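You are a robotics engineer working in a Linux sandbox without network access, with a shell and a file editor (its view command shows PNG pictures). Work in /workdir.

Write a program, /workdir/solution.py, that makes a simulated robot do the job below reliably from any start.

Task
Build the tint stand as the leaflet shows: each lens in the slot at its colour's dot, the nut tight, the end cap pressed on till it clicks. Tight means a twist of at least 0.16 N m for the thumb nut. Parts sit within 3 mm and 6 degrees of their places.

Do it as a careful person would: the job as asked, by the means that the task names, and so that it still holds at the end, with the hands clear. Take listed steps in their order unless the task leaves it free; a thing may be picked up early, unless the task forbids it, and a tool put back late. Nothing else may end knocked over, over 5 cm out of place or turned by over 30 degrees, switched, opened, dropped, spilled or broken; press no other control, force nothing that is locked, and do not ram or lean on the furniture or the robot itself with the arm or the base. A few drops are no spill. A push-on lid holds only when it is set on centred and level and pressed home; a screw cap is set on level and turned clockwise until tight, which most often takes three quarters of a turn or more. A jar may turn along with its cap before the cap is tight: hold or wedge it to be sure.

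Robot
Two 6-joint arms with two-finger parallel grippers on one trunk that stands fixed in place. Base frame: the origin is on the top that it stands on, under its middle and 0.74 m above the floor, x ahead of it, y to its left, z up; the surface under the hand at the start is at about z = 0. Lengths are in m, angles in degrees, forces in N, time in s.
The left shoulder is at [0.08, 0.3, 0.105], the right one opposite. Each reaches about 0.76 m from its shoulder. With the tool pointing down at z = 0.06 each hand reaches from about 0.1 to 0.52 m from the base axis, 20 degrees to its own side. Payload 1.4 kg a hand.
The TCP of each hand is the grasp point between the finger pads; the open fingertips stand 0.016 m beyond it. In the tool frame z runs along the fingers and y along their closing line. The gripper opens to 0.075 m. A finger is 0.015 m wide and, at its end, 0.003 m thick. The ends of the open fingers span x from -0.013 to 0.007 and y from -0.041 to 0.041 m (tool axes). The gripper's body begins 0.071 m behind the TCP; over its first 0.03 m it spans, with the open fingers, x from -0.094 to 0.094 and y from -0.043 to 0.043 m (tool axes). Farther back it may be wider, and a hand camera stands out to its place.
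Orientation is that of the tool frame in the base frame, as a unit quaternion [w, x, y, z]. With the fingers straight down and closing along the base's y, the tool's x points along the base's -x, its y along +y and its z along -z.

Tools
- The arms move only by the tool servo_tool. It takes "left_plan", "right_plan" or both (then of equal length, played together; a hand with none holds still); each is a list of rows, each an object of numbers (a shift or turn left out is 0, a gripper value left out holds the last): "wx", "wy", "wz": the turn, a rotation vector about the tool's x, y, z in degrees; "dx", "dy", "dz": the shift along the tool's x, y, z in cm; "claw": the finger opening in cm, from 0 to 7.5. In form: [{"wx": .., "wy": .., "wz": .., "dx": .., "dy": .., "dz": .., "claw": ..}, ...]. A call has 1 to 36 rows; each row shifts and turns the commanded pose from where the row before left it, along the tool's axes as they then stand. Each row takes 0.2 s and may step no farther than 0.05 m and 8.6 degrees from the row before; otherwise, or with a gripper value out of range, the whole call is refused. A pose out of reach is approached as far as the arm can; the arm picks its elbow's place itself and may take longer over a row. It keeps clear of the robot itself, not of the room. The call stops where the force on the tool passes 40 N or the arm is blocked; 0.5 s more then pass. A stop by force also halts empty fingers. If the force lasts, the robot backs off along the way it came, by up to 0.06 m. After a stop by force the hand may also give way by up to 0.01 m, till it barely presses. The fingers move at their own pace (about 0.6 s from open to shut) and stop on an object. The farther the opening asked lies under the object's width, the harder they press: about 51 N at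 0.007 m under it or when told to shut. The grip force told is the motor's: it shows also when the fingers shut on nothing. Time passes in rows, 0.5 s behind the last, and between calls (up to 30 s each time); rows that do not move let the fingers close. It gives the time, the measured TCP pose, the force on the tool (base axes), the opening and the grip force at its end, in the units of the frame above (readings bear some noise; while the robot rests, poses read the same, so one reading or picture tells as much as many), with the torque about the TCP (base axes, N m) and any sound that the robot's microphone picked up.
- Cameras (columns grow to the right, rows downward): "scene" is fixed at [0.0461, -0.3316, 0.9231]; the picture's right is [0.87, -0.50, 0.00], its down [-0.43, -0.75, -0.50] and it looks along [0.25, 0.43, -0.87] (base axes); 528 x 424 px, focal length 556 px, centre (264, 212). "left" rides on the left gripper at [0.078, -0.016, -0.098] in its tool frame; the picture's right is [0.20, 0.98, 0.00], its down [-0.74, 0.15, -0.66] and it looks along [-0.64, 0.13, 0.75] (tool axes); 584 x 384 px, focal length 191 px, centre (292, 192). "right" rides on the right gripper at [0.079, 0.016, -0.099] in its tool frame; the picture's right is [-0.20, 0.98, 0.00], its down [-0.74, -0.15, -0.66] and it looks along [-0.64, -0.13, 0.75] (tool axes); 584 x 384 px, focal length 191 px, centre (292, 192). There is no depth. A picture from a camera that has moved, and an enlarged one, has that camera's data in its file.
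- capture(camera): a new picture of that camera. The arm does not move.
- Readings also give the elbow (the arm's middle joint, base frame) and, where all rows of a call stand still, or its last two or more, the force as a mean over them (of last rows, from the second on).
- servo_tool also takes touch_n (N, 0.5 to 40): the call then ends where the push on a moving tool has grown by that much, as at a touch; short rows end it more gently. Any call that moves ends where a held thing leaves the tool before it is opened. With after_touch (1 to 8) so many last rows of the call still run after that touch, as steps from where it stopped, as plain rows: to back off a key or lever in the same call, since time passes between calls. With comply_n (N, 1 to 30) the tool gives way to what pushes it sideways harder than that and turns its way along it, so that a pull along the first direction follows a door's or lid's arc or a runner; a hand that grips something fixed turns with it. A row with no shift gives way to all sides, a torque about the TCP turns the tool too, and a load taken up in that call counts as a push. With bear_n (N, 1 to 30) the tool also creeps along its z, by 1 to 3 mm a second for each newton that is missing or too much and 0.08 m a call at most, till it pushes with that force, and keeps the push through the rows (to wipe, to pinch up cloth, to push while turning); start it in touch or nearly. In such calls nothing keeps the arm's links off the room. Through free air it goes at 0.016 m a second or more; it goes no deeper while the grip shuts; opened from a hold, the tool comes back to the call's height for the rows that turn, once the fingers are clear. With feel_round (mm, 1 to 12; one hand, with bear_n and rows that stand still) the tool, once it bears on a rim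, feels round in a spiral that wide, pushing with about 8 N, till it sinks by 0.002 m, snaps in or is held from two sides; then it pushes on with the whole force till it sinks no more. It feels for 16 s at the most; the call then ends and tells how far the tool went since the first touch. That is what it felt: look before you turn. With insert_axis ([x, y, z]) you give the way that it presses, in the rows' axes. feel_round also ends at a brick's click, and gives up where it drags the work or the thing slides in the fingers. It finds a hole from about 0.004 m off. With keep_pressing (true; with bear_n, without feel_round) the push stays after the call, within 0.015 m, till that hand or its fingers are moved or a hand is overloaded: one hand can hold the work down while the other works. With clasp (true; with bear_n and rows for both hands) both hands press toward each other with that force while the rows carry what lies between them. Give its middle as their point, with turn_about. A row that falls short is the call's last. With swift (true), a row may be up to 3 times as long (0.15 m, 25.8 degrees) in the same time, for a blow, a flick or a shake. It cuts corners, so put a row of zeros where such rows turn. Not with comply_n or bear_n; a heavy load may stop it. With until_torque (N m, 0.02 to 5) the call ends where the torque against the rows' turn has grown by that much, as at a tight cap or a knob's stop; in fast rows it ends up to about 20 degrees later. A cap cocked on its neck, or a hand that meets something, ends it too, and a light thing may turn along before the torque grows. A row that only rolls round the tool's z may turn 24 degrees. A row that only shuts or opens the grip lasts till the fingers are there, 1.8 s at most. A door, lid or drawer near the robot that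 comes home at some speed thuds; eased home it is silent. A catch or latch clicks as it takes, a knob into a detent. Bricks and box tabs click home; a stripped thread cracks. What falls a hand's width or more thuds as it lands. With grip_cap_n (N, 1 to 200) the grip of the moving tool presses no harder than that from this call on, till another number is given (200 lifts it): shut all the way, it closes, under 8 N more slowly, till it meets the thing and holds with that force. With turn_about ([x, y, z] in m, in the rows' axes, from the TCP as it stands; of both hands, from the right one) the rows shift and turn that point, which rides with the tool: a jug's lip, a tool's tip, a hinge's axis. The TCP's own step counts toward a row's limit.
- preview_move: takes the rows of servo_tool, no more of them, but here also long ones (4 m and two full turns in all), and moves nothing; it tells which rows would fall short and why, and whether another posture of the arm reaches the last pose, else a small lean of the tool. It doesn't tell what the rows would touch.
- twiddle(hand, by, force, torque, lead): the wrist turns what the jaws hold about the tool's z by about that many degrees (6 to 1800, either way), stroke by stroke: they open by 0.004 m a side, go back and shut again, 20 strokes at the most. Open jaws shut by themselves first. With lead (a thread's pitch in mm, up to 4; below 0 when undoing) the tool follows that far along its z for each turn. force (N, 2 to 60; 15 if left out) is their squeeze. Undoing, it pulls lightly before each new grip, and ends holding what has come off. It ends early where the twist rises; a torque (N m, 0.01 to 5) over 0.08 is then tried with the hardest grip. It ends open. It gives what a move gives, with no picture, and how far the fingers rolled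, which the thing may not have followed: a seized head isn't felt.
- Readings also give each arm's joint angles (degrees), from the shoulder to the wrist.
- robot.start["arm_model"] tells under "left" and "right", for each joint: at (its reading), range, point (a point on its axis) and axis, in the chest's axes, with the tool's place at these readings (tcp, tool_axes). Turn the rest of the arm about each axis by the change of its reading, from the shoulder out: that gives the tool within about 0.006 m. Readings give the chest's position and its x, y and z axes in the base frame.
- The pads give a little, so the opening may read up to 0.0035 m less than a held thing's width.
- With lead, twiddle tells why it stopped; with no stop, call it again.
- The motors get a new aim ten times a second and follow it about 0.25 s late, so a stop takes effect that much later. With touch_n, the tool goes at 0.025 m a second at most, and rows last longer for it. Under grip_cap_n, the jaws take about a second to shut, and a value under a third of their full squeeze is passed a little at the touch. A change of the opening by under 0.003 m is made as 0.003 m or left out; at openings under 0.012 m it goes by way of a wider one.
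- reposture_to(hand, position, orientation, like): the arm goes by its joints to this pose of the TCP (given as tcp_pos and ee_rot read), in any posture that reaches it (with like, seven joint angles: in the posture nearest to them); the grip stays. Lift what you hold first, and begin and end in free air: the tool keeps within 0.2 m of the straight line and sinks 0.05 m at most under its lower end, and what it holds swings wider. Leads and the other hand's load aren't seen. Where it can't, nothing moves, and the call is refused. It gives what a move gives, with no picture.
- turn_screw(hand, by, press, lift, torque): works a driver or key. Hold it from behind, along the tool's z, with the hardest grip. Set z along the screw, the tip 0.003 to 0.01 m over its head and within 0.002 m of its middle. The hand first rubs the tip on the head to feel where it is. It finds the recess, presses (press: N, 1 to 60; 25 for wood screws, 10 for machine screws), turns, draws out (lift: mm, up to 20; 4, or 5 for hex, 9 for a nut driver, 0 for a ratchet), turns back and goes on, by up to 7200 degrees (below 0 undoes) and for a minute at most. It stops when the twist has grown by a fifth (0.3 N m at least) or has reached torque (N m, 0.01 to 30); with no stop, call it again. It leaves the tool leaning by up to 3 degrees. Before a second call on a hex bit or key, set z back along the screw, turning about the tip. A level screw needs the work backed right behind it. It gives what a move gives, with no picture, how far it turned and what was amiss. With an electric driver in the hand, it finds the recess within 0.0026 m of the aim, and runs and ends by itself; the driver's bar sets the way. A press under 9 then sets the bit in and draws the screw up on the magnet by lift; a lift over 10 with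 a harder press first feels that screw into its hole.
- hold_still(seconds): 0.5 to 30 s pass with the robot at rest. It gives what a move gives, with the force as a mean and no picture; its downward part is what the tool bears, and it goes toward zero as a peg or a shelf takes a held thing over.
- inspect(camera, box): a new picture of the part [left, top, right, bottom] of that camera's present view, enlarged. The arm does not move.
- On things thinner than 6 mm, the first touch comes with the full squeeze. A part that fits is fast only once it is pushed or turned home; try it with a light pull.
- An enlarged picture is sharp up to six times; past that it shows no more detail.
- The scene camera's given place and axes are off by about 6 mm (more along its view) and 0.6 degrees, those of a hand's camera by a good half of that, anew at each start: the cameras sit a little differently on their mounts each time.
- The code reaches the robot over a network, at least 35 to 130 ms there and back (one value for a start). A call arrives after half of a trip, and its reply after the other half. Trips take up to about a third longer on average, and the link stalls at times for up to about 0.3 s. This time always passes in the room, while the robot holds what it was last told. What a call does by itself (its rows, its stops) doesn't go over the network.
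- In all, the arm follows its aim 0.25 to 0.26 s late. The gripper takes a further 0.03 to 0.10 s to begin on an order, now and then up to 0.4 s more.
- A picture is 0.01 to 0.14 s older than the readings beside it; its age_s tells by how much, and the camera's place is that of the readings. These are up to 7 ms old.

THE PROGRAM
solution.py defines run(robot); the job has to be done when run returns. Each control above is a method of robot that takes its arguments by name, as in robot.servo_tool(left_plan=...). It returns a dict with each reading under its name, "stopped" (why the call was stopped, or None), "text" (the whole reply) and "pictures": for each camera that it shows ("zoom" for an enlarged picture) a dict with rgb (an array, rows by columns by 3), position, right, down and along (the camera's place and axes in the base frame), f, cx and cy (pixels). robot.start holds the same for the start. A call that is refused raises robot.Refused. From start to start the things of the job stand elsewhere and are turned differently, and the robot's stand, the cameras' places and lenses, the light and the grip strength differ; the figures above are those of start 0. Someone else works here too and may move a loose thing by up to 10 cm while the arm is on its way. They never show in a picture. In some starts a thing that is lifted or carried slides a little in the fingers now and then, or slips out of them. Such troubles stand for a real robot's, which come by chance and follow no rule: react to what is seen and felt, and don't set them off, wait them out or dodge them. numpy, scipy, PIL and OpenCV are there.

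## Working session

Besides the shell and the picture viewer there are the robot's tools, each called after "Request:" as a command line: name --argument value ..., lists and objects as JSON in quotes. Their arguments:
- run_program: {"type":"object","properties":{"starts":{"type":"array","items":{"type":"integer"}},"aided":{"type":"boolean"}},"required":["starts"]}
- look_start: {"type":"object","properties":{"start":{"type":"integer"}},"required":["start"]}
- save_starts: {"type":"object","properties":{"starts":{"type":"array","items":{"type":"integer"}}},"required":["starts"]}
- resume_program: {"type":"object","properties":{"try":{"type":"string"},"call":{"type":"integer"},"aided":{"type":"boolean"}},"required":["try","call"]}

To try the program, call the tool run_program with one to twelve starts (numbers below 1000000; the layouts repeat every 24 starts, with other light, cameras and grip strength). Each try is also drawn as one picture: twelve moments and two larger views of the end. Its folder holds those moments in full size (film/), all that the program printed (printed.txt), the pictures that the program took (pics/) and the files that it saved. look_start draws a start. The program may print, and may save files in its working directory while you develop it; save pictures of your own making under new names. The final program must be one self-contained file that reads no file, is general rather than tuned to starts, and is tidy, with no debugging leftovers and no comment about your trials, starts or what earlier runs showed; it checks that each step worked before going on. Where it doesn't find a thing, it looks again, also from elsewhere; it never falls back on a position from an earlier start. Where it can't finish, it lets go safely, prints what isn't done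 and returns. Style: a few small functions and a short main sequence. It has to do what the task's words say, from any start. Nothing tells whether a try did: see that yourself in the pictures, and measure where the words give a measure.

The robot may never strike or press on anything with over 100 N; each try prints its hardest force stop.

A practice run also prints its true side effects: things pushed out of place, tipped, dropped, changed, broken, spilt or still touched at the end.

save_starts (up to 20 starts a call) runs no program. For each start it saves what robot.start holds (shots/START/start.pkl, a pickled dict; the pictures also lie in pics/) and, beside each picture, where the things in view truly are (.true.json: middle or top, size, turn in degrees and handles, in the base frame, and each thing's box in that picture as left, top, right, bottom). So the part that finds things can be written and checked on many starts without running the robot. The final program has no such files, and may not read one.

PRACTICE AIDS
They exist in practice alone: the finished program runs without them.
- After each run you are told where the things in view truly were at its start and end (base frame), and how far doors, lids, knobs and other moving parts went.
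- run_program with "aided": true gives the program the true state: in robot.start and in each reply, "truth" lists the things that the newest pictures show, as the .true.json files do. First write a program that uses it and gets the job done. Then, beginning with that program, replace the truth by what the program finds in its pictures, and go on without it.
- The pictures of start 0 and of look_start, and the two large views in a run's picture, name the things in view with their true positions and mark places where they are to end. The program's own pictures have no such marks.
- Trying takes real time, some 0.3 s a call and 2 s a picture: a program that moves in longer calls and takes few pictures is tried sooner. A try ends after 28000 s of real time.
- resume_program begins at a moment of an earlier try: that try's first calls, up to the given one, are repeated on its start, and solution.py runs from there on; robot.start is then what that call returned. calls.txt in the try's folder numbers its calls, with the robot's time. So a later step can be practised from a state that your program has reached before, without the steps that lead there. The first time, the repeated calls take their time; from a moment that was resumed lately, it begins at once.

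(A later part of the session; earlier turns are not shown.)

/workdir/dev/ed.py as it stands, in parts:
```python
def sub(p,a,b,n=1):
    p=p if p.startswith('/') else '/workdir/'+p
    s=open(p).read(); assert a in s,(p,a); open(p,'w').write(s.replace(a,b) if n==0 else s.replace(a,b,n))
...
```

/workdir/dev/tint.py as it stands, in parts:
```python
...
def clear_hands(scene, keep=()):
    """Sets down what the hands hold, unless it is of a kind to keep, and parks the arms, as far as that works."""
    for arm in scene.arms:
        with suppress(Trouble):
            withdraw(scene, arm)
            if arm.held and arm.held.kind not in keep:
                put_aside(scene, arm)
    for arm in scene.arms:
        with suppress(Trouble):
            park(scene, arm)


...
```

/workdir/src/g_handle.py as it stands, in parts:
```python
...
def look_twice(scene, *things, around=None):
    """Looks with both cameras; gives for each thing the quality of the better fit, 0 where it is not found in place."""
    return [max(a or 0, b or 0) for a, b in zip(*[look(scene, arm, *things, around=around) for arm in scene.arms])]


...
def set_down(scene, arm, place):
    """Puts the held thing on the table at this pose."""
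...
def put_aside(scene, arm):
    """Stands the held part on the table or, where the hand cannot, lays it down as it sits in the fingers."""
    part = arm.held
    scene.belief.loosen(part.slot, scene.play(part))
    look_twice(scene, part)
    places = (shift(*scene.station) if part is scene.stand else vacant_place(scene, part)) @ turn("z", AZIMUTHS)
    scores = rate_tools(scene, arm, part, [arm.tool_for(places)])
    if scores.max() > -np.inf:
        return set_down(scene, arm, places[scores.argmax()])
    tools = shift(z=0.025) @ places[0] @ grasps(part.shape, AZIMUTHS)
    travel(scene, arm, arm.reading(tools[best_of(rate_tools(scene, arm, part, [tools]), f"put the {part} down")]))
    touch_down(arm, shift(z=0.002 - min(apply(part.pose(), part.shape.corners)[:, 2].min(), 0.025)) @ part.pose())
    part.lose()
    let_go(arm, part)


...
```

```bash
cd /workdir && cat src/d_see.py src/e_find.py
```

```text
# ---------------------------------------------------------------- pictures

FRAME, FOCAL = np.array([584, 384]), 190.8
SEATED, IN_HAND = spread(0.25, 0.1, 0.7, 0.7), spread(1.2, 1.2, 1.5, 1.5)
CLAMPED = IN_HAND * [1, 0.25, 1, 0.4, 1, 0.4]
NUDGED, SPUN = spread(1.5, 0, 0, 0.2), spread(0, 0, 0, 1.5)
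STATION, DARK = np.array([0.24, 0]), ("brown", "grey")
FIT_FLOOR, SURE = np.diag(spread(0.15, 0.15, 0.12, 0.12) ** 2), 0.65


def sample(image, pixels):
    flat = pixels.reshape(-1, 2).astype(np.float32)
    padded = np.pad(flat, ((0, 1024 - len(flat) % 1024), (0, 0))).reshape(-1, 1024, 2)
    values = cv2.remap(image, padded, None, cv2.INTER_LINEAR, borderMode=cv2.BORDER_REPLICATE)
    return values.reshape(-1, image.shape[2])[:len(flat)].reshape(pixels.shape[:-1] + (-1,))


def zoom_box(points, margin):
    """The part of a hand camera's view that holds these points (camera frame), or None."""
    points = points[points[:, 2] > 0.02]
    pixels = points[:, :2] / points[:, 2:] * FOCAL + FRAME / 2
    if not ((pixels > 0) & (pixels < FRAME)).all(1).any():
        return None
    room = margin * FOCAL / points[:, 2:]
    low, high = np.maximum((pixels - room).min(0), 0), np.minimum((pixels + room).max(0), FRAME)
    half = FRAME / 2 * np.clip(((high - low) / FRAME).max(), 1 / 6, 0.99)
    middle = np.clip((low + high) / 2, half + 0.1, FRAME - half - 0.1)
    return np.r_[middle - half, middle + half]


class Picture:
    """A hand camera's picture; it is valid until that arm moves."""

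    def __init__(self, arm, data):
        self.arm, self.f, self.centre = arm, data["f"], np.array([data["cx"], data["cy"]]) - 0.5
        self.rgb, self.size = data["rgb"], np.array(data["rgb"].shape[1::-1])
        self.smooth = cv2.GaussianBlur(self.rgb.astype(np.float32), (0, 0), 0.9)
        self.tones = np.log(self.smooth + 12)
        dy, dx = np.gradient(self.smooth, axis=(0, 1))
        power = (dx * dx + dy * dy).sum(2)
        noise = max(9 * np.median(power), 3)
        self.grain = np.dstack([(dx * dx - dy * dy).sum(2), 2 * (dx * dy).sum(2)]) / (power + noise)[..., None]

    def pixels(self, points):
        return points[..., :2] / np.maximum(points[..., 2:], 0.01) * self.f + self.centre

    def rays(self, pixels):
        return np.c_[(pixels - self.centre) / self.f, np.ones(len(pixels))]

    def inside(self, pixels):
        return ((pixels > 3) & (pixels < self.size - 4)).all(-1)

    def project(self, edges):
        """Pixels and normals of edge points given in the camera's frame."""
        pixels = self.pixels(edges[..., :3])
        along = unit(self.pixels(edges[..., :3] + 1e-5 * edges[..., 3:]) - pixels)
        return pixels, along[..., ::-1] * [1, -1]

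    def support(self, edges, blur):
        """How well each edge point agrees with the picture's edges, from -1 to 1."""
        pixels, n = self.project(edges)
        grain = sample(cv2.GaussianBlur(self.grain, (0, 0), blur), pixels) * max(1, 0.55 * blur)
        agreement = grain[..., 0] * (n[..., 0] ** 2 - n[..., 1] ** 2) + grain[..., 1] * 2 * n[..., 0] * n[..., 1]
        return np.tanh(1.5 * agreement) * self.inside(pixels)

    def nearest_edges(self, pixels, normals, reach):
        """The distance along each normal to the likeliest edge, and how clear that edge is."""
        steps = np.arange(-int(2 * reach) - 3, int(2 * reach) + 4) / 2
        line = pixels[:, None] + steps[:, None] * normals[:, None]
        profile = sum(sample(self.smooth, line + k * normals[:, None, ::-1] * [1, -1]) for k in (-1.5, 0, 1.5)) / 3
        slope, steps = norm(profile[:, 2:] - profile[:, :-2], axis=2), steps[2:-2]
        before, peak, after = slope[:, :-2], slope[:, 1:-1], slope[:, 2:]
        grain = sample(self.grain, line[:, 2:-2])
        nx, ny = normals.T[..., None]
        clear = np.maximum(grain[..., 0] * (nx * nx - ny * ny) + grain[..., 1] * 2 * nx * ny, 0)
        clear *= (peak >= before) & (peak > after)
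        best = (np.arange(len(pixels)), (clear * peak ** 0.25 * np.exp(-(steps / reach) ** 2)).argmax(1))
        nudge = 0.25 * (before - after)[best] / np.minimum((before - 2 * peak + after)[best], -1e-6)
        return steps[best[1]] + np.clip(nudge, -0.3, 0.3), clear[best]

    def tone(self, points):
        """The median log colour at these points of the world."""
        return np.median(sample(self.tones, self.pixels(apply(inv(self.arm.camera()), points))), axis=-2)


class Scene:
    """The arms, the things and what the pictures tell about them."""

    def __init__(self, robot):
        self.belief, self.random, self.troubles = Belief(), np.random.default_rng(0), 0
        self.arms = [Arm(robot, self.belief, name) for name in SIDES]
        kinds = ["large tier", "small tier", "rack", "rack", "stand", "leaflet", "collar", "spacer", "spacer", "drum", "nut", "cap"]
        self.things = [Thing(self.belief, kind) for kind in kinds + ["lens"] * 12]
        self.stand, self.leaflet = self.all("stand", "leaflet")
        self.station = STATION
        for k, lens in enumerate(self.all("lens")):
            self.belief.put(lens, self.all("rack")[k // 6], RACK_PLACES[k % 6], SEATED)

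    def all(self, *kinds):
        return [thing for thing in self.things if thing.kind in kinds]

    def found(self):
        return [thing for thing in self.things if thing.known()]

    def children(self, parent):
        return [thing for thing in self.things if thing.parent is parent]

    def other(self, arm):
        return self.arms[arm is self.arms[0]]

    def nearest_arm(self, point):
        return self.arms[bool(point[1] < 0)]

    def border(self, solid):
        """A solid at the table's edge with its pose, once the leaflet tells how the table lies."""
        if not self.leaflet.known():
            return []
        pose = self.leaflet.pose()
        return [(solid, shift(*pose[:2, 3]) @ turn("z", bearing(pose)))]

    def fixtures(self):
        feet = [(solid, arm_base(side)) for side in SIDES.values() for solid in FOOT]
        return [(solid, HERE) for solid in MAST] + feet + self.border(WALL)

    def in_sight(self, picture, points, x, own=None):
        """Which points of the world the picture shows."""
        camera = picture.arm.camera(x)
        seen = picture.inside(picture.pixels(apply(inv(camera), points)))
        covers = [(s, pose, -0.3 * MM if thing is own else 0.6 * MM) for thing in self.found() for s, pose in thing.solids(x)]
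        if own is None or own.kind != "fingers":
            covers += [(s, pose, 1.2 * MM) for arm in self.arms for s, pose in arm.solids(arm.q, arm.width, x)]
        for solid, pose, grown in covers + [(s, pose, 0) for s, pose in self.fixtures()]:
            local = apply(inv(pose), np.r_[points[seen], origin(camera)[None]])
            seen[seen] = ~solid.hides(local[:-1], local[-1:], grown)
        return seen

    def visible_edges(self, picture, thing, x):
        pose = thing.pose(x)
        edges = thing.shape.edges(origin(inv(pose) @ picture.arm.camera(x))[None], thing.parent in self.arms and thing.colour in DARK)
        edges = [edges[self.in_sight(picture, apply(pose, edges[:, :3]), x, thing)]]
        for child in self.children(thing) if thing.kind in ("rack", "stand") else []:
            if child.kind not in DOTS:
                own = self.visible_edges(picture, child, x)[::3 if child.kind == "lens" else 1]
                edges.append(moved(inv(pose) @ child.pose(x), own))
        return np.vstack(edges)

    def search(self, picture, edges, pose, cov):
        """Tries poses drawn from the belief; gives the best one's twist and how fine the search got."""
        edges = edges[::len(edges) // 70 + 1]
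        values, vectors = np.linalg.eigh(cov)
        root = vectors * np.sqrt(np.maximum(values, 0))
        pixels = picture.pixels(apply(pose @ twist(np.r_[np.zeros((1, 6)), root.T]), edges[:, :3]))
        scatter = np.sqrt(np.square(pixels[1:] - pixels[0]).sum((0, 2)).mean())
        blur = min(scatter / 7, norm(pixels[0].std(0)) / 5)
        best, scale = np.zeros((1, 6)), 1.4
        while scatter * scale > 3:
            draws = np.r_[best, np.repeat(best, 1600 // len(best), 0) + scale * self.random.normal(size=(1600, 6))]
            score = picture.support(moved(pose @ twist(draws @ root.T), edges), max(blur, 1)).mean(1)
            best = draws[np.argsort(0.003 * np.square(draws).sum(1) - score)[:16]]
            scale, blur = scale * 0.55, blur * 0.7
        return root @ best[0], np.clip(scatter / 3, 3, 8)

    def fit(self, picture, thing, slack=0):
        """Fits a thing's edges to a picture: the share that matched (None if too few show), mean and covariance.

        With slack, the believed place only serves to start from."""
        prior, cov = self.belief.saved()
        relative = lambda state: inv(picture.arm.camera(state)) @ thing.pose(state)
        edges = self.visible_edges(picture, thing, prior)
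        if len(edges) < 12:
            return None, prior, cov
        pose, jac = self.belief.linearise(relative, prior)
        start, reach = self.search(picture, edges, pose, jac @ cov @ jac.T)
        x = prior + cov @ jac.T @ np.linalg.solve(jac @ cov @ jac.T + 1e-6 * FIT_FLOOR, start)
        cov[thing.slot, thing.slot] += np.diag(spread(slack, 0, 0, 0) ** 2)
        for step, reach in enumerate(np.geomspace(reach, 2, 6)):
            pose, jac = self.belief.linearise(relative, x)
            edges = self.visible_edges(picture, thing, x) if step % 3 == 0 else edges
            if len(edges) < 12:
                return None, prior, cov
            info, pull, quality = edge_evidence(picture, edges, pose, reach, thing.shape.radius)
            gain = cov @ jac.T @ inv(np.eye(6) + info @ jac @ cov @ jac.T)
            x = prior + gain @ (pull + info @ jac @ (x - prior))
        cov = cov - gain @ info @ jac @ cov
        return quality, x, (cov + cov.T) / 2

    def observe(self, picture, thing, needed=0.45, slack=0):
        """Takes a fit over if it is good; None if the thing hardly shows."""
        quality, mean, cov = self.fit(picture, thing, slack)
        if quality is not None and quality > needed:
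            self.belief.mean, self.belief.cov = mean, cov
        return quality if quality is None else quality > needed

    def play(self, thing):
        """How far a thing may slide unseen in the fingers, on the spindle, in a slot or on the table."""
        if thing.parent in self.arms:
            return CLAMPED if thing.shape is SHAPES["lens"] else IN_HAND
        if thing.parent is None:
            return NUDGED + SPUN * (thing is not self.stand)
        return SPUN if thing.parent is self.stand else IN_HAND

    def track(self, picture, thing):
        """Like observe, but allows for a thing that has slid a little and an arm that has flexed; gives a good fit's quality."""
        before, fits = self.belief.saved(), []
        for doubt, enough in (0, 0.7), (1, 0.52 if thing.kind == "lens" else 0.7), (3.5, 0):
            if thing.parent is self.stand:
                self.belief.loosen(self.stand.slot, doubt * NUDGED)
            self.belief.loosen(thing.slot, doubt * self.play(thing))
            self.belief.loosen(picture.arm.wobble, min(doubt, 1) * WOBBLE)
            quality, mean, cov = self.fit(picture, thing)
            self.belief.mean, self.belief.cov = before[0].copy(), before[1].copy()
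            if quality is None:
                break
            fits.append((quality - 0.07 * len(fits), mean, cov))
            if any(fit[0] > enough for fit in fits):
                break
        if not fits:
            return None
        quality, mean, cov = max(fits, key=lambda fit: fit[0])
        if quality <= 0.45:
            return False
        self.belief.mean, self.belief.cov = mean, cov
        return quality

    def zoom(self, arm, points, margin=0.012):
        return arm.picture(zoom_box(apply(inv(arm.camera()), points), margin))


def edge_evidence(picture, edges, pose, reach, size):
    """What the nearest edges say about a twist of the pose, in information form, and the share that matched."""
    pixels, normals = picture.project(moved(pose, edges))
    slopes = ((picture.pixels(apply(pose @ twist(1e-6 * np.eye(6)), edges[:, :3])) - pixels) * normals).sum(2).T / 1e-6
    miss, clear = picture.nearest_edges(pixels, normals, reach)
    coarse = 0.2 * MM * picture.f / np.median(apply(pose, edges[:, :3])[:, 2])
    sigma = np.hypot(reach / 3, coarse)
    weight = clear / (1 + (miss / sigma) ** 2) / sigma ** 2 / 2
    info, pull = (slopes.T * weight) @ slopes, (slopes.T * weight) @ miss
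    depth = np.r_[origin(inv(pose)) * (3 * MM / size) ** 2, 0, 0, 0]
    soften = inv(np.eye(6) + info @ (FIT_FLOOR + np.outer(depth, depth)))
    return soften @ info, soften @ pull, np.mean(np.minimum(1.5 * clear, 1) * (abs(miss) < 1.2 + 1.5 * coarse))


# ---------------------------------------------------------------- finding things

TINTS = {"red": (-0.3, -1.6, -1.5), "orange": (-0.1, -0.9, -1.6), "yellow": (0, -0.2, -1.3), "green": (-1.3, -0.6, -1.4),
         "teal": (-1.5, -0.5, -0.5), "blue": (-1.5, -1.1, -0.1), "purple": (-0.7, -1.4, -0.2), "pink": (-0.15, -0.7, -0.3),
         "brown": (-0.7, -1.3, -1.7), "grey": (-1, -1, -0.9)}
SMALL_TONES = {"collar": (-0.34, -0.61, -0.84), "spacer": (-0.75, -0.75, -0.76), "drum": (0.27, 0.15, -0.05),
               "nut": (0.14, -0.09, -0.95), "cap": (-1.25, -1.27, -1.28)}
WORK_AREA = np.array([[0.04, -0.66], [0.72, 0.74]])


def grid(low, high, step):
    return np.mgrid[low[0]:high[0]:step, low[1]:high[1]:step].reshape(2, -1).T


def on_table(picture, pixel, height, yaw=0.0):
    """The pose, by the state, of a thing on the table whose point at this height shows at a pixel."""
    def place(x):
        camera = picture.arm.camera(x)
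        ray, eye = rotate(camera, picture.rays(pixel[None]))[..., 0, :], origin(camera)
        spot = eye + ray * (height - eye[..., 2:]) / ray[..., 2:]
        return shift(spot[..., 0], spot[..., 1]) @ turn("z", yaw)
    return place


def open_table(scene, picture):
    """Points of the work area that the picture shows free of known things, and their pixels."""
    points = level(grid(*WORK_AREA, 0.005), PLATE)
    camera = picture.arm.camera()
    points = points[norm(points - origin(camera), axis=1) < 1.6 * camera[2, 3]]
    points = points[scene.in_sight(picture, points + [0, 0, -2 * MM], scene.belief.mean)]
    return points, picture.pixels(apply(inv(camera), points))


def outline_guesses(picture, kind, points, pixels):
    """The likeliest few places of a large thing, by its outline."""
    shape, variants, blur = SHAPES[kind], HERE[None], 2.2
    if kind == "leaflet":
        edges, points = np.vstack(shape.marks)[::2], grid((0.3, -0.35), (0.64, 0.45), 0.012)
        variants, blur = turn("z", np.arange(-52, 53, 4)), 4
    elif kind == "stand":
        edges = np.r_[shape.solids[0].rims[1][::2], trace([(0, 0, 0.04), (0, 0, STUD_TOP)], False)[::6]]
    else:
        light = sample(picture.tones, pixels).mean(1)
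        edges, points = shape.solids[0].rims[1][::2], points[light > np.median(light) + 0.1]
        if kind == "rack":
            variants = turn("z", np.arange(0, 180, 10))
        elif not picture.arm.calibrated():
            variants = np.array([np.diag([size, size, 1, 1]) for size in np.arange(0.85, 1.2, 0.05)])
    poses = (shift(points[:, 0], points[:, 1])[:, None] @ variants).reshape(-1, 4, 4)
    if kind == "leaflet":
        poses = poses[origin(inv(poses) @ picture.arm.camera())[:, 0] < -0.08]
    score = picture.support(moved(inv(picture.arm.camera()) @ poses, edges), blur).mean(1) if len(poses) else np.zeros(1)
    for _ in range(2):
        if score.max() > 0.3:
            best = poses[score.argmax()]
            yield origin(best), bearing(best)
            score[norm(origin(poses) - origin(best), axis=1) < 0.06] = 0


def dot_tints(picture, tier):
    """The colours of a tier's dots against its plate."""
    dots = tier.pose() @ spokes(tier.kind) @ shift(SLOT_RADIUS[tier.kind] + DOT_BEYOND, 0, PLATE)
    patch = level(circle(0.002)[::8], 0)
    plate = np.median(picture.tone(apply(dots @ shift(-0.004, 0.014), patch)), axis=0)
    return picture.tone(apply(dots, patch)) - plate


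def orient_tier(scene, picture, tier):
    """Tells a tier's like-looking turns apart by its dots' colours and the flat of its hole."""
    turns, seen = spokes(tier.kind), unit(dot_tints(picture, tier))
    wanted = unit(np.array([TINTS[colour] for colour in DOTS[tier.kind]]))
    colours = np.array([np.mean((np.roll(seen, -k, 0) * wanted).sum(1)) for k in range(len(turns))])
    hole = picture.support(moved(inv(picture.arm.camera()) @ tier.pose() @ turns, tier.shape.marks[0]), 1).mean(1)
    best = (10 * colours + hole).argmax()
    note("orient", tier, colours.round(2), hole.round(2))
    scene.belief.put(tier, None, lambda x: tier.pose(x) @ turns[best], np.zeros(6))
    return colours[best] > 0.85


def lens_tints(picture, rack, lenses):
    """The colours of lenses against their rack."""
    plate = picture.tone(apply(rack.pose(), level(grid((-0.07, -0.008), (0.07, 0.009), 0.008), PLATE)))
    patch = apply(CENTRE @ turn("x", 90), level(grid((-0.012, 0), (0.013, 0.016), 0.004), 0))
    return np.array([picture.tone(apply(lens.pose(), patch)) - plate for lens in lenses])


def sample_tints(scene, picture, rack):
    """Adds what a picture shows of the colours of a rack's lenses to their earlier samples."""
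    lenses = scene.children(rack)
    for lens, tint in zip(lenses, lens_tints(picture, rack, lenses)):
        if scene.in_sight(picture, apply(lens.pose(), [[0, 0, 0.051]]), scene.belief.mean, lens).all():
            lens.tint = lens.tint + tint


def orient_rack(scene, picture, rack):
    """Checks a rack by the colours of its lenses; once those are named they also tell its ends apart."""
    lenses, scores = scene.children(rack), []
    if not lenses or not lenses[0].colour:
        return not lenses or np.mean(norm(lens_tints(picture, rack, lenses), axis=1) > 0.45) > 0.6
    for _ in range(3):
        scores.append(np.sum(lens_tints(picture, rack, lenses) * unit(np.array([TINTS[lens.colour] for lens in lenses]))))
        if len(scores) < 2 or scores[-1] < scores[-2]:
            scene.belief.put(rack, None, lambda x: rack.pose(x) @ turn("z", 180), np.zeros(6))
        else:
            return True
    return True


def name_lenses(scene):
    colours = DOTS["large tier"] + DOTS["small tier"]
    likeness = unit(np.array([lens.tint for lens in scene.all("lens")])) @ unit(np.array([TINTS[c] for c in colours])).T
    for lens, k in zip(scene.all("lens"), linear_sum_assignment(-likeness)[1]):
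        lens.colour = colours[k]


def find_large(scene, picture, thing, table):
    """Looks for a tier, a rack, the stand or the leaflet, and checks each guess in an enlarged picture."""
    belief = scene.belief
    check = orient_tier if thing.kind in DOTS else orient_rack if thing.kind == "rack" else lambda *_: True
    turned = {"large tier": 14, "small tier": 28, "stand": 0}.get(thing.kind, 4)
    sigma = spread(12, 6, 2, turned) if thing.kind == "leaflet" else spread(4, 0.2, 0.1, turned)
    for spot, yaw in outline_guesses(picture, thing.kind, *table):
        before = belief.saved()
        pixel = picture.pixels(apply(inv(picture.arm.camera()), spot[None] + [0, 0, PLATE]))[0]
        belief.put(thing, None, on_table(picture, pixel, PLATE, yaw), sigma)
        close = picture if thing.kind == "leaflet" else scene.zoom(picture.arm, apply(thing.pose(), thing.shape.corners), 0.02)
        if scene.observe(close, thing, 0.7 if thing.kind in DOTS else 0.58, 30) and check(scene, close, thing):
            if thing.kind == "rack":
                sample_tints(scene, close, thing)
            return True
        belief.mean, belief.cov = before
        thing.place = None
    return False


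def blobs(picture, pixels):
    """The middles of the compact spots, among the pixels given, that stand out from the table."""
    free = np.zeros(picture.rgb.shape[:2], np.uint8)
    free[tuple(pixels.round().astype(int).T[::-1])] = 1
    free = cv2.morphologyEx(free, cv2.MORPH_CLOSE, np.ones((7, 7)))
    ground = np.log(cv2.medianBlur(picture.rgb, 41).astype(np.float32) + 12)
    hue, contrast = ground - ground.mean(2, keepdims=True), picture.tones - ground
    grey = norm(hue - np.median(sample(hue, pixels), axis=0), axis=2) < 0.06
    odd = (contrast.mean(2) < -0.35) | (contrast[..., 0] - contrast[..., 2] > 0.18)
    odd = cv2.morphologyEx(odd.astype(np.uint8), cv2.MORPH_OPEN, np.ones((3, 3)))
    count, labels, _, middles = cv2.connectedComponentsWithStats(odd * free * grey)
    for k in range(1, count):
        spot = (labels == k).astype(np.uint8)
        rim = cv2.dilate(spot, np.ones((7, 7))) > spot
        if 15 < spot.sum() < 900 and odd[rim].mean() < 0.15 and free[rim].mean() > 0.7:
            yield middles[k]


def tone_mismatch(picture, part):
    """How far the colour of a small part is from what it should be against the table."""
    pose, shape = part.pose(), part.shape
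    own = level(circle(0.78 * shape.radius), shape.height - MM) if upright(part) else level(circle(0.003), shape.height / 2)
    miss = picture.tone(apply(pose, own)) - picture.tone(level(circle(shape.radius + 0.02, *origin(pose)[:2]), 0)) - SMALL_TONES[part.kind]
    return norm(miss - 0.6 * miss.mean())


def upright(part):
    return part.pose()[2, 2] > 0.9


def rest(scene, picture, pixel, part, yaw):
    """Puts a small part on the table at a pixel: upright or, with a yaw, on its side."""
    shape = part.shape
    if yaw is None:
        return scene.belief.put(part, None, on_table(picture, pixel, 0.6 * shape.height), spread(3, 0.2, 0.1, 0))
    place = on_table(picture, pixel, shape.radius, yaw)
    scene.belief.put(part, None, lambda x: place(x) @ shape.on_side, [0.2 * MM, 3 * MM, 3 * MM, 12 * DEG, 0.1 * DEG, 0])


def rate_guess(scene, picture, close, pixel, kind, yaw):
    """How well a small part that rests in this way suits an enlarged picture."""
    belief, before = scene.belief, scene.belief.saved()
    scene.things.append(Thing(belief, kind))
    rest(scene, picture, pixel, scene.things[-1], yaw)
    quality, belief.mean, _ = scene.fit(close, scene.things[-1])
    score = (quality or 0) - 0.5 * tone_mismatch(close, scene.things.pop())
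    belief.mean, belief.cov = before
    return score


def find_small(scene, picture, pixel):
    """Enlarges a blob and takes it for the small part that fits it best, if one of that kind is missing."""
    parts, spot = scene.all(*SMALL_TONES), origin(on_table(picture, pixel, 0.012)(scene.belief.mean))
    wanted = {part.kind: part for part in parts if not part.known()}
    if not wanted or any(norm(origin(p.pose()) - spot) < p.shape.radius + 0.012 for p in parts if p.known()):
        return
    close = scene.zoom(picture.arm, spot[None] + [0, 0, 0.012], 0.045)
    guesses = [(kind, None) for kind in SMALL_TONES]
    guesses += [(kind, yaw) for kind, part in wanted.items() if part.lost_at is not None for yaw in range(0, 360, 30)]
    scores = [rate_guess(scene, picture, close, pixel, *guess) for guess in guesses]
    kind, yaw = guesses[np.argmax(scores)]
    note("small", spot.round(3), {g: round(float(v), 2) for g, v in zip(guesses, scores) if v > max(scores) - 0.25})
    if kind in wanted and max(scores) > 0.55:
        rest(scene, picture, pixel, wanted[kind], yaw)
        scene.observe(close, wanted[kind])


def scan(scene, arm):
    """Refines the large things in view and looks for all that are missing."""
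    picture = arm.picture()
    for thing in scene.all("large tier", "small tier", "rack", "stand"):
        if thing.known() and thing.parent is None and (thing.kind in DOTS or arm.calibrated()):
            points = apply(thing.pose(), thing.shape.corners)
            if len(scene.visible_edges(picture, thing, scene.belief.mean)) > 50 and norm(points.mean(0) - origin(arm.camera())) < 0.62:
                close = scene.zoom(arm, points, 0.025 if arm.calibrated() else 0.07)
                if scene.observe(close, thing, 0.7 if thing.kind in DOTS else 0.55) and thing.kind == "rack":
                    sample_tints(scene, close, thing)
    table = open_table(scene, picture)
    for thing in [*scene.all(*DOTS), scene.leaflet, *scene.all("rack"), scene.stand]:
        if not thing.known() and len(table[0]) and (thing.kind in DOTS or arm.calibrated()):
            table = open_table(scene, picture) if find_large(scene, picture, thing, table) else table
    for pixel in blobs(picture, table[1]) if len(table[0]) and arm.calibrated() else []:
        find_small(scene, picture, pixel)


def calibrate_mount(scene, arm):
    """Finds where the camera sits on its hand from the open fingertips."""
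    fingers = Thing(scene.belief, "fingers")
    fingers.shape = fingers_shape(arm.width)
    scene.belief.put(fingers, arm, HERE, spread(0.2, 0.2, 0.2, 0.2))
    return scene.observe(arm.picture([146, 120, 438, 312]), fingers)
```

```bash
cd /workdir && cat > /tmp/e1.py <<'EOF'
import sys; sys.path.insert(0, "dev")
from ed import *
sub(K, """            if arm.held and arm.held.kind not in keep:
""", """            if arm.held and not (arm.held.kind in keep and any(look_twice(scene, arm.held))):
""")
sub(G, """    look_twice(scene, part)
    places = (shift""", """    seen = any(look_twice(scene, part))
    places = (shift""")
sub(G, """    if scores.max() > -np.inf:
        return set_down(scene, arm, places[scores.argmax()])""", """    if seen and part.kind != "lens" and scores.max() > -np.inf:
        return set_down(scene, arm, places[scores.argmax()])""")
EOF
cat dev/ed.py; python3 /tmp/e1.py; python3 dev/build.py; cat dev/dry.py; cat src/f_plan.py
```

```text
def sub(p,a,b,n=1):
    p=p if p.startswith('/') else '/workdir/'+p
    s=open(p).read(); assert a in s,(p,a); open(p,'w').write(s.replace(a,b) if n==0 else s.replace(a,b,n))
def between(p,a,b,new):
    p='/workdir/'+p; s=open(p).read(); i=s.index(a); j=s.index(b,i) if b else len(s); open(p,'w').write(s[:i]+new+s[j:])
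A,B,C,D,E,F,G,H,I,J,K=['src/'+n+'.py' for n in 'a_base b_arm c_move d_see e_find f_plan g_handle h_build i_fallen j_lens k_main'.split()]
"""kinematic dry run, no perception"""
import sys,os,pickle,time; sys.path.insert(0,'/workdir/dev')
os.environ['OMP_NUM_THREADS']='1'; os.environ['OPENBLAS_NUM_THREADS']='1'
import tint; from tint import *
np.set_printoptions(precision=3,suppress=True,linewidth=200)
LAY=pickle.load(open('/workdir/dev/layouts.pkl','rb'))
LOG=[]; S={}
def note(*a):
    if a[0] in('anyhow','handing','lens choice','!! trouble','station','stand at','carry','draw'): LOG.append(' '.join(map(str,a)))
tint.note=note
class R:
    class Refused(Exception): pass
    start=None
def read(arm,reply):
    arm.q=np.array([0,-12,86,84,0,0.]); arm.width=.075; arm.reply={'left_wrist_force':0,'right_wrist_force':0,'left_ft_torque':[0,0,1],'right_ft_torque':[0,0,1],'text':'','stopped':None}
Arm.read=read
def play(arm,path,rest=3,**o):
    S['rows']+=len(path)+rest+2.5
    lee=arm.leeway(path).min()
    if lee<-3: LOG.append('LIMIT %s %s %s'%(arm.name,arm.leeway(path).min(0).round(1),S.get('step')))
    arm.q=arm.aim=path[-1]; return False
Arm.play=play
def grip(arm,w,force=200):
    if arm.held: return
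    if w==0:
        w=S['picking'].shape.width-MM
    arm.width=w
Arm.grip=grip
def feel_down(arm,f,s):
    st=S['scene'].stand; h=ON_STUD[arm.held.kind]
    arm.push(shift(z=h-origin(inv(st.pose())@arm.held.pose())[2])@arm.pose()); return True
Arm.feel_down=feel_down
tint.look=lambda scene,arm,*things,around=None:[True]*len(things)
tint.survey=lambda *a,**k:None
tint.get_ready=lambda scene:[park(scene,a) for a in scene.arms]
tint.touch_down=lambda arm,place:arm.push(arm.tool_for(place))
Scene.zoom=lambda *a,**k:None
tint.flat_votes=lambda p,stand,yaws:-abs((yaws+180)%360-180)
def stroke(scene,arm,nut,c):
    arm.play(grip_nut(scene,arm,nut,6)); arm.grip(.04)
    scene.belief.put(nut,scene.stand,shift(z=max(height_of(scene,nut)-.004,seat_of(scene,nut))),np.zeros(6)); return height_of(scene,nut)<seat_of(scene,nut)+1e-4
tint.stroke=stroke
_c=tint.carry_to
def carry_to(scene,thing,place,*a):
    note('carry',thing,origin(thing.pose())[:2],origin(place)[:2]); return _c(scene,thing,place,*a)
tint.carry_to=carry_to
_p=tint.take_hold
def take_hold(scene,arm,thing,*a):
    S['picking']=thing
    return _p(scene,arm,thing,*a)
tint.take_hold=take_hold
def build(layout,colours,seed):
    scene=Scene(R()); rng=np.random.default_rng(seed); S.update(scene=scene,rows=0); LOG.clear()
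    for a in scene.arms: scene.belief.mean[a.offsets]=rng.normal(0,[1.4,1.4,1.9,1.9,1.5,1.5])
    for t,(k,x,y,yaw) in zip(scene.things,layout): scene.belief.put(t,None,shift(x,y)@turn('z',yaw),np.zeros(6))
    for l,c in zip(scene.all('lens'),colours): l.colour=c
    return scene
def go(scene,upto=99):
    done=[]
    try:
        tint.get_ready(scene)
        for step,name in LEAFLET[:upto]:
            part=next(t for t in scene.things if name in(t.kind,t.colour) and t not in done); S['step']=name
            tint.persist(scene,step,part); done.append(part)
    except Trouble as e: return 'FAIL %s: %s at %s'%(name,e,origin(part.pose()) if part.known() else None)
    return 'ok'
if __name__=='__main__':
    for s in map(int,sys.argv[1:]):
        t=time.time(); scene=build(*LAY[s],s); r=go(scene)
        print(s,r,'%.0fs rows %.0fs'%(time.time()-t,S['rows']*.2),flush=True)
        print('    ',' | '.join(l[12:] for l in LOG if l.startswith('lens')))
        for l in LOG:
            if not l.startswith('lens'): print('    ',l)


# ---------------------------------------------------------------- keeping clear

HIGH = np.array([0, -12, 86, 84, 0, 0])
AZIMUTHS = np.arange(-180, 180, 7.5)
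LEANS, SIDEWAYS = [28, 14, 42, 0, -14, -26, -34, 52, -39], [65, 80, 95, -90]
ROOMY = 0.03


def posture(arm, angles):
    """A high posture from its pan, tip and roll, mirrored for the right arm."""
    return HIGH + arm.side * np.array(angles) @ np.eye(6)[[0, 4, 5]]


def grasps(shape, azimuths, lean=LEANS[0]):
    """Poses of the tool in a thing's frame; it leans so that the wrist stays within its range high up."""
    depth = shape.depth @ shift(z=0.004 * (np.abs(lean) > 60))
    return shift(z=shape.grip) @ turn("z", azimuths) @ turn("y", -lean) @ FLIP @ inv(TIP) @ depth


def solids_of(things):
    """Solids with their poses and the extra room they need."""
    return [(*pair, 0) for thing in things for pair in thing.solids()]


def obstacles(scene, arm, spared=()):
    other = scene.other(arm)
    things = [thing for thing in scene.found() if thing.root() is not arm and thing not in spared]
    return solids_of(things) + [(*pair, 0) for pair in scene.fixtures()] + [(*pair, 0.035) for pair in other.solids(other.q, other.width)]


def clearance(arm, q, width, room):
    """The least gap between the arm with its load and the solids of the room, for each row of readings."""
    own, gaps = arm.solids(q, width)[1:], np.full(len(q), ROOMY)
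    if arm.held:
        own += [(solid, arm.frames(q)[-1] @ inv(arm.pose()) @ pose) for solid, pose in arm.held.solids()]
    middles = np.vstack([apply(pose, solid.middle) for solid, pose, _ in room])
    radii = np.array([solid.radius + extra for solid, _, extra in room])
    for mine, poses in own:
        apart = norm(apply(poses, mine.middle) - middles, axis=2) - radii - mine.radius
        for k in np.flatnonzero((apart < gaps[:, None]).any(0)):
            (theirs, pose, extra), near = room[k], apart[:, k] < gaps
            gaps[near] = np.minimum(gaps[near], theirs.gap(mine, inv(pose) @ poses[near]) - extra)
    return gaps


def rate(scene, arm, exact, passing, width, spared=(), grazed=()):
    """How well the arm can take each choice of tool poses; minus infinity where it cannot.

    Poses that it only passes may lean a little. It may graze the table and some things. After troubles, chance has a say."""
    tools = np.stack(exact + passing, -3)
    q = arm.exact_reading(tools)
    leeway = arm.leeway(q)
    leeway[..., len(exact):, 3] += 12
    slack, scores = leeway.min((-2, -1)), np.full(tools.shape[:-3], -np.inf)
    ok = slack > 3
    if ok.any():
        gaps, grazes = [clearance(arm, q[ok].reshape(-1, 6), width, room).reshape(ok.sum(), -1).min(1) / MM
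                        for room in (obstacles(scene, arm, [*spared, *grazed]), solids_of(grazed) + [(TABLE, HERE, 0)])]
        comfort = 0.5 * np.log(np.minimum(slack[ok], 15)) - abs(q[ok][..., 5]).max(1) / 200 + np.minimum(grazes - 2, 0) / 3
        scores[ok] = np.where((gaps > 3) & (grazes > (-6 if grazed else -2.5)), np.log(np.maximum(gaps, 3) * MM) + comfort, -np.inf)
    return scores + scene.random.normal(0, 0.3 * min(scene.troubles, 4), scores.shape)


def best_of(scores, what):
    """The index of the best score."""
    scores = np.array(scores)
    if scores.max() == -np.inf:
        raise Trouble(f"no pose to {what}")
    return np.unravel_index(scores.argmax(), scores.shape)


def detours(scene, arm, goal):
    """Lists of postures to pass through, the plainest first, each with the share of the usual room it has to keep."""
    def lifted(q, share):
        return q + share * (HIGH - q) * [0, 1, 1, 1, 0, 0]

    def way_out(q, scale):
        up, back, share = scene.random.uniform(0, [0.05, 0.06, 1.2])
        out = arm.reading(shift(z=up) @ arm.frames(q)[-1] @ shift(z=-back))
        return list(np.clip([out, lifted(out, share) + scene.random.normal(0, scale, 6)], LOWEST + 4, HIGHEST - 4))
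    for a, b in (0, 0), (0.4, 0), (0, 0.4), (0.4, 0.4), (1, 0), (0, 1), (1, 1):
        yield [lifted(q, share) for q, share in ((arm.aim, a), (goal, b)) if share], 1
    for need in np.linspace(0, 1, 160):
        yield way_out(arm.aim, 20 * need) + way_out(goal, 20 * need)[::-1], min(1.3 - need, 1)
    for need in np.linspace(0, 1, 40):
        yield arm.way_back + way_out(goal, 20 * need)[::-1], 0.6 - need / 2


def travel(scene, arm, goal):
    """Takes the arm to these joint readings by a way that has room all along."""
    room = obstacles(scene, arm) + [(TABLE, HERE, 0)]
    ends = clearance(arm, np.array([arm.aim, goal]), arm.width, room)
    for vias, care in detours(scene, arm, goal):
        stops = [arm.aim, *vias, goal]
        path = np.vstack([arm.aim] + [glide(arm.side, a, b) for a, b in zip(stops, stops[1:])])
        checked = np.r_[(path[:-1] + path[1:]) / 2, path]
        tips = origin(forward(arm.side, checked)[-1])
        growing = ends - 0.3 * abs(ends) + 0.15 * care * norm(tips[:, None] - tips[[len(path) - 1, -1]], axis=2)
        if (clearance(arm, checked, arm.width, room) >= np.minimum(growing.min(1), 0.02 * care)).all():
            arm.way_back = stops[::-1]
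            arm.play(path[1:])
            return arm.rebase()
    raise Trouble(f"no free way for the {arm.name} arm")


def rise(scene, arm, lookout):
    """Goes to a lookout, turned inward as far as it takes to stay well clear of the wall."""
    postures = posture(arm, lookout - np.arange(0, 90, 5)[:, None] * [1, 0, 0])
    room = [(solid, pose, (solid is WALL) * 0.02 * min(1 + scene.troubles, 4)) for solid, pose in scene.fixtures()]
    travel(scene, arm, postures[clearance(arm, postures, arm.width, room).argmax()])


def park(scene, arm):
    """Out of the other arm's way, with the camera on the middle of the table."""
    travel(scene, arm, posture(arm, [-5, -20, -55]))
```

```bash
cd /workdir && cat src/b_arm.py src/c_move.py
```

```text
# ---------------------------------------------------------------- the arms' build

SIDES = {"left": 1, "right": -1}
LOWEST, HIGHEST = np.array([-148, -88, 20, -88, -88, -118]), np.array([148, 118, 175, 88, 88, 118])
WRIST_TO_TOOL, TIP = FLIP @ shift(0.044, 0, 0.1662), shift(0.002, 0, 0.0145)
MOUNTS = {1: twist([0.0788, -0.016, -0.0995, -0.5995, -0.4883, 1.3038]),
          -1: twist([0.0788, 0.016, -0.0995, -0.5152, -0.6327, 1.6902])}
FINGER_PROFILE = [(0.0145, -0.004, 0.003), (-0.0135, -0.027, 0.008), (-0.038, -0.052, 0.018), (-0.056, -0.094, 0.024)]
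LINKS = [block(-0.04, 0.04, -0.05, 0.05, 0.05, 0.3), block(-0.04, 0.28, -0.045, 0.045, -0.02, 0.1),
         block(-0.04, 0.04, -0.04, 0.04, -0.11, 0.04)]
HAND = [block(-0.096, 0.012, -0.044, 0.044, -0.085, -0.071), block(-0.093, -0.012, -0.032, 0.032, -0.2, -0.085),
        block(-0.012, 0.066, -0.025, 0.025, -0.135, -0.108)]
CAMERA_BODY = block(-0.014, 0.014, -0.014, 0.014, -0.03, 0.002)
TABLE = block(-0.1, 0.9, -0.9, 0.9, -0.05, 0)
WALL, BRINK = block(0.2, 0.3, -1.2, 1.2, 0, 1.2), block(-0.7, -0.53, -1.2, 1.2, 0, 0.1)  # in the leaflet's frame
MAST = [rod(0.052, 0, 0.05), rod(0.044, 0.05, 0.12), block(-0.4, 0.025, -0.035, 0.035, 0, 0.8)]
FOOT = [block(-0.04, 0.04, -0.105, 0.105, -0.105, -0.097), rod(0.042, -0.105, -0.05), rod(0.066, -0.05, 0.05)]


def finger_solids(sign):
    cuts = [level(oblong(back, 0.0065, 0, sign * thick), z) for z, back, thick in FINGER_PROFILE]
    carriage = block(-0.094, 0.008, -sign * 0.038, sign * 0.024, -0.071, -0.06)
    return [Solid(np.r_[a, b]) for a, b in zip(cuts, cuts[1:])] + [carriage]


FINGERS = {sign: finger_solids(sign) for sign in (1, -1)}


def fingers_shape(width):
    """The outline of the open fingertips as their own hand's camera sees it."""
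    marks = []
    for sign in (1, -1):
        outer = [(0.0065, sign * (width / 2 + thick), z) for z, _, thick in FINGER_PROFILE[:3]]
        inner = [(back, sign * width / 2, z) for z, back, _ in FINGER_PROFILE[:2]]
        marks += [trace(outer, False), trace([(0.0065, sign * width / 2, 0.0145)] + inner, False)]
    return Shape([Solid(np.vstack(marks)[:, :3] - [0.01, 0, 0.002])], marks)


def arm_base(side):
    return shift(0.06, 0.3 * side, 0.105)


def forward(side, q):
    """The frames of upper arm, forearm, wrist and tool at these joint angles."""
    q = np.moveaxis(q, -1, 0)
    upper = arm_base(side) @ turn("z", q[0]) @ shift(0.02) @ turn("y", q[1])
    fore = upper @ shift(z=0.264) @ turn("y", q[2] - 90)
    wrist = fore @ shift(0.245, 0, 0.06) @ turn("y", q[3] - 90)
    return upper, fore, wrist, wrist @ shift(z=-0.074) @ turn("x", q[4]) @ turn("z", q[5]) @ WRIST_TO_TOOL


def inverse(side, tool):
    wrist = inv(arm_base(side)) @ tool @ inv(WRIST_TO_TOOL)
    x, y, z = np.moveaxis(origin(wrist), -1, 0)
    pan = np.arctan2(y, x)
    m = turn("z", -pan / DEG) @ wrist
    pitch = np.arctan2(m[..., 0, 2], m[..., 2, 2])
    out, up = np.hypot(x, y) - 0.02 + 0.074 * np.sin(pitch), z + 0.074 * np.cos(pitch)
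    a, b = 0.264, np.hypot(0.245, 0.06)
    bend = np.arccos(np.clip((out ** 2 + up ** 2 - a * a - b * b) / (2 * a * b), -1, 1))
    shoulder = np.arctan2(out, up) - np.arctan2(b * np.sin(bend), a + b * np.cos(bend))
    elbow = bend + np.arctan2(0.06, 0.245)
    return np.stack([pan, shoulder, elbow, pitch + np.pi - shoulder - elbow, np.arcsin(np.clip(-m[..., 1, 2], -1, 1)),
                     np.arctan2(m[..., 1, 0], m[..., 1, 1])], -1) / DEG


def weight_torques(side, q, load):
    """What the links and a load put on the three pitch joints, in N m."""
    upper, fore, wrist, tool = forward(side, q)
    pivots = [origin(frame) for frame in (upper, fore, wrist)]
    masses = [(1.4, (pivots[0] + pivots[1]) / 2, 0), (1.0, (pivots[1] + pivots[2]) / 2, 1), (0.45, pivots[2], 2),
              (0.4, origin(wrist @ shift(z=-0.074)), 2), (0.7, origin(tool @ shift(-0.04, 0, -0.085)), 2), (load, origin(tool), 2)]
    torques = np.zeros(np.shape(q))
    for j, pivot in enumerate(pivots):
        moment = sum(np.cross(place - pivot, [0, 0, -9.81 * mass]) for mass, place, link in masses if link >= j)
        torques[..., j + 1] = (moment * upper[..., :3, 1]).sum(-1)
    return torques


# ---------------------------------------------------------------- what is believed

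class Belief:
    """A Gaussian over the arms' errors and the things' poses."""

    def __init__(self):
        self.mean, self.cov = np.zeros(0), np.zeros((0, 0))

    def grow(self, sigma, mean=0.0):
        start = len(self.mean)
        self.mean = np.r_[self.mean, np.broadcast_to(mean, len(sigma))]
        self.cov = np.pad(self.cov, (0, len(sigma)))
        self.loosen(slice(start, None), sigma)
        return slice(start, len(self.mean))

    def saved(self):
        return self.mean.copy(), self.cov.copy()

    def loosen(self, slot, sigma, keep=1.0):
        self.mean[slot] *= keep
        self.cov[slot] *= keep
        self.cov[:, slot] *= keep
        self.cov[slot, slot] += np.diag(np.square(sigma))

    @staticmethod
    def linearise(pose_of, x):
        """A pose that depends on the state, and the derivative of its twist."""
        pose = pose_of(x)
        return pose, untwist(inv(pose) @ pose_of(x + 1e-6 * np.eye(len(x)))).T / 1e-6

    def put(self, thing, parent, place, sigma):
        """Sets a thing at a place in its parent's frame; the place may depend on the state."""
        change = np.eye(len(self.mean))
        if callable(place):
            place, change[thing.slot] = self.linearise(place, self.mean)
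        else:
            change[thing.slot] = 0
        self.cov = change @ self.cov @ change.T
        self.mean[thing.slot] = 0
        self.loosen(thing.slot, sigma)
        thing.parent, thing.place = parent, place


class Thing:
    """A part; place is None while it has not been found."""

    def __init__(self, belief, kind):
        self.belief, self.kind, self.shape = belief, kind, SHAPES.get(kind)
        self.slot = belief.grow(np.zeros(6))
        self.parent = self.place = self.colour = self.lost_at = self.home = None
        self.tint = np.zeros(3)

    def pose(self, x=None):
        x = self.belief.mean if x is None else x
        own = self.place @ twist(x[..., self.slot])
        return own if self.parent is None else self.parent.pose(x) @ own

    def seat(self):
        """Its pose, but without the play that it has in a slot."""
        return self.parent.pose() @ self.place if isinstance(self.parent, Thing) else self.pose()

    def lose(self):
        self.lost_at = origin(self.pose())
        self.parent, self.place, self.shape = None, None, SHAPES[self.kind]

    def known(self):
        return self.place is not None and (not isinstance(self.parent, Thing) or self.parent.known())

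    def root(self):
        """The arm that carries it, or the thing on the table that it belongs to."""
        return self.parent.root() if isinstance(self.parent, Thing) else self.parent or self

    def solids(self, x=None):
        pose = self.pose(x)
        return [(solid, pose) for solid in self.shape.solids]

    def __str__(self):
        return f"{self.colour} {self.kind}" if self.colour else self.kind


# ---------------------------------------------------------------- one arm

STICTION = np.array([0.05, 0.15, 0.15, 0.45, 0.42, 0.45])
WOBBLE = spread(0.9, 0.9, 0.22, 0.22)
ROW_KEYS, ROW_UNITS = ("dx", "dy", "dz", "wx", "wy", "wz"), np.repeat([100, 1 / DEG], 3)
STRIDE, SWING = 0.04, 7 * DEG


def eased(count):
    share = np.linspace(0, 1, int(1.5 * count) + 3)[1:, None]
    return share * share * (3 - 2 * share)


def glide(side, start, end):
    """Rows of joint angles that go evenly from one posture to another."""
    tools = forward(side, np.linspace(start, end, 11))[-1]
    steps = norm(untwist(inv(tools[:-1]) @ tools[1:]).reshape(-1, 2, 3), axis=2)
    return start + (end - start) * eased(10 * (steps / [STRIDE, SWING]).max())


def straight(start, end, stride):
    """Rows of poses that go straight from one pose to another."""
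    step = untwist(inv(start) @ end)
    return start @ twist(step * eased(max(norm(step[:3]) / stride, norm(step[3:]) / SWING)))


class Arm:
    """Moves one arm by its joint readings q, and knows where those truly put it."""

    def __init__(self, robot, belief, name):
        self.robot, self.belief, self.name, self.side = robot, belief, name, SIDES[name]
        self.offsets = belief.grow([1.4, 1.4, 1.9, 1.9, 1.5, 1.5])
        self.sag = belief.grow([0, 0.03, 0.1, 0.2, 0, 0], [0, 0.03, 0.38, 0.72, 0, 0])
        self.seating = belief.grow(spread(4.5, 0.7, 0.02, 0))
        self.mount = belief.grow(spread(3.5, 3.5, 0.35, 0.35))
        self.wobble = belief.grow(WOBBLE)
        self.held = self.held_width = self.table = self.q = None
        self.way_back = []
        self.read(robot.start)
        self.restart()

    def restart(self):
        """The commanded pose is the measured one now."""
        self.sent, self.aim = forward(self.side, self.q)[-1], self.q
        self.bias, self.heading = np.zeros(6), np.zeros(6)

    def read(self, reply):
        w, x, y, z = reply[self.name + "_ee_rot"]
        tool = twist([*reply[self.name + "_tcp_pos"], *Rotation.from_quat([x, y, z, w]).as_rotvec()])
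        q = inverse(self.side, tool)
        if self.q is not None:
            keep = np.exp(-norm(q - self.q) / 50)
            self.belief.loosen(self.wobble, WOBBLE * np.sqrt(1 - keep ** 2), keep)
        self.q, self.width, self.reply = q, reply[self.name + "_grip_width"], reply

    def joint_error(self, q, x):
        load = 0.35 * self.held.shape.mass if self.held else 0
        return x[..., self.offsets] + x[..., self.sag] * weight_torques(self.side, q, load)

    def frames(self, q, x=None):
        x = self.belief.mean if x is None else x
        seating = twist(x[..., self.seating])
        *links, tool = [seating @ frame for frame in forward(self.side, q + self.joint_error(q, x))]
        return *links, tool @ twist(x[..., self.wobble])

    def pose(self, x=None):
        return self.frames(self.q, x)[-1]

    def camera(self, x=None):
        x = self.belief.mean if x is None else x
        return self.pose(x) @ MOUNTS[self.side] @ twist(x[..., self.mount])

    def calibrated(self):
        """Whether the tool's tilt is known to a degree."""
        jac = self.belief.linearise(self.pose, self.belief.mean)[1][3:]
        return np.linalg.eigvalsh(jac @ self.belief.cov @ jac.T)[1] < DEG ** 2

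    def exact_reading(self, tool):
        """The joint readings at which the tool truly has this pose."""
        x = self.belief.mean
        true = inverse(self.side, inv(twist(x[self.seating])) @ tool @ inv(twist(x[self.wobble])))
        return true - self.joint_error(true - self.joint_error(true, x), x)

    def leeway(self, q):
        """Degrees left to each joint's limits, which hold for its reading and for its true angle."""
        true = q + self.joint_error(q, self.belief.mean)
        return np.minimum(np.minimum(q, true) - LOWEST, HIGHEST - np.maximum(q, true))

    def reading(self, tool):
        """The same, but the tool leans outward about its tips where the wrist cannot bend far enough."""
        for _ in range(8):
            q = self.exact_reading(tool)
            tips = shift(*np.moveaxis(origin(tool @ TIP), -1, 0)) @ turn("z", q[..., 0])
            tool = tips @ turn("y", 0.45 * np.minimum(self.leeway(q)[..., 3] - 2.5, 0) * (q[..., 3] > 0)) @ inv(tips) @ tool
        return q

    def solids(self, q, width, x=None):
        *links, tool = self.frames(q, x)
        fingers = [(solid, tool @ shift(y=sign * width / 2)) for sign in FINGERS for solid in FINGERS[sign]]
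        return [*zip(LINKS, links), *fingers, *[(solid, tool) for solid in HAND], (CAMERA_BODY, tool @ MOUNTS[self.side])]

    def picture(self, box=None):
        if box is None:
            return Picture(self, self.robot.capture(camera=self.name)["pictures"][self.name])
        return Picture(self, self.robot.inspect(camera=self.name, box=[float(v) for v in box])["pictures"]["zoom"])

    def row(self, q):
        """The servo row that brings the readings to q, making up for the joints' friction."""
        self.heading = np.clip(self.heading + (q - self.aim) / 0.1, -1, 1)
        command = forward(self.side, np.clip(q + self.bias + STICTION * self.heading, LOWEST, HIGHEST))[-1]
        step = untwist(inv(self.sent) @ command) * ROW_UNITS
        self.sent, self.aim = command, q
        return dict(zip(ROW_KEYS, step.tolist()))

    def servo(self, rows, **options):
        self.read(self.robot.servo_tool(**{self.name + "_plan": rows}, **options))

    def play(self, path, rest=3, **options):
        """Runs through rows of joint readings; tells whether one of the options ended that early."""
        path = np.vstack([path] + [path[-1]] * rest)
        for first in range(0, len(path), 36):
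            before = self.sent, self.aim
            try:
                self.servo([self.row(q) for q in path[first:first + 36]], **options)
            except self.robot.Refused as refusal:
                self.sent, self.aim = before
                raise Trouble(refusal) from None
            stopped = self.reply["stopped"]
            if stopped or "out of reach" in self.reply["text"]:
                note("stop", self.reply["text"])
                self.restart()
                if not options or not stopped or "limit" in stopped:
                    raise Trouble(f"the {self.name} arm was stopped: {stopped or 'out of reach'}")
                return True
        return False

    def rebase(self):
        """Takes the lag that is left in free air for the joints' bias."""
        self.bias, self.aim = self.bias + self.aim - self.q, self.q

    def push(self, *tools, stride=0.006):
        """Goes straight through these true poses, whatever it touches; gives how far short it ends."""
        tools = [self.frames(self.aim)[-1], *tools]
        self.play(self.reading(np.vstack([straight(a, b, stride) for a, b in zip(tools, tools[1:])])))
        return origin(tools[-1]) - origin(self.pose())

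    def reach(self, tool, stride=0.02, within=1 * MM):
        """Goes straight to a true pose in free air."""
        for _ in range(4):
            short = self.push(tool, stride=stride)
            self.rebase()
            if norm(short) < within:
                break

    def step(self, before=HERE, after=HERE):
        """Moves the commanded pose by a step given in the world's frame (before) or the tool's (after)."""
        return self.push(before @ self.frames(self.aim)[-1] @ after, stride=0.01)

    def feel_down(self, force, seek):
        """Presses straight down, seeking a hole within so many millimetres, until the hand sinks no more.

        Tells whether something clicked."""
        self.servo([{}] * 3, bear_n=force, feel_round=seek, insert_axis=(-self.pose()[2, :3]).tolist())
        self.restart()
        heard = self.reply["text"].partition("heard:")[2].split("\n")[0]
        return "snap" in heard or "click" in heard

    def grip(self, width):
        """Sets the opening, unless the hand holds something."""
        if not self.held:
            self.servo([{"claw": 100 * width}], grip_cap_n=200)

    def empty(self):
        return not self.held or self.width < max(self.held_width - 0.004, 0.0016)

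    def tool_for(self, pose):
        """The tool's pose that brings the held thing to this pose."""
        return pose @ inv(self.held.pose()) @ self.pose()
```

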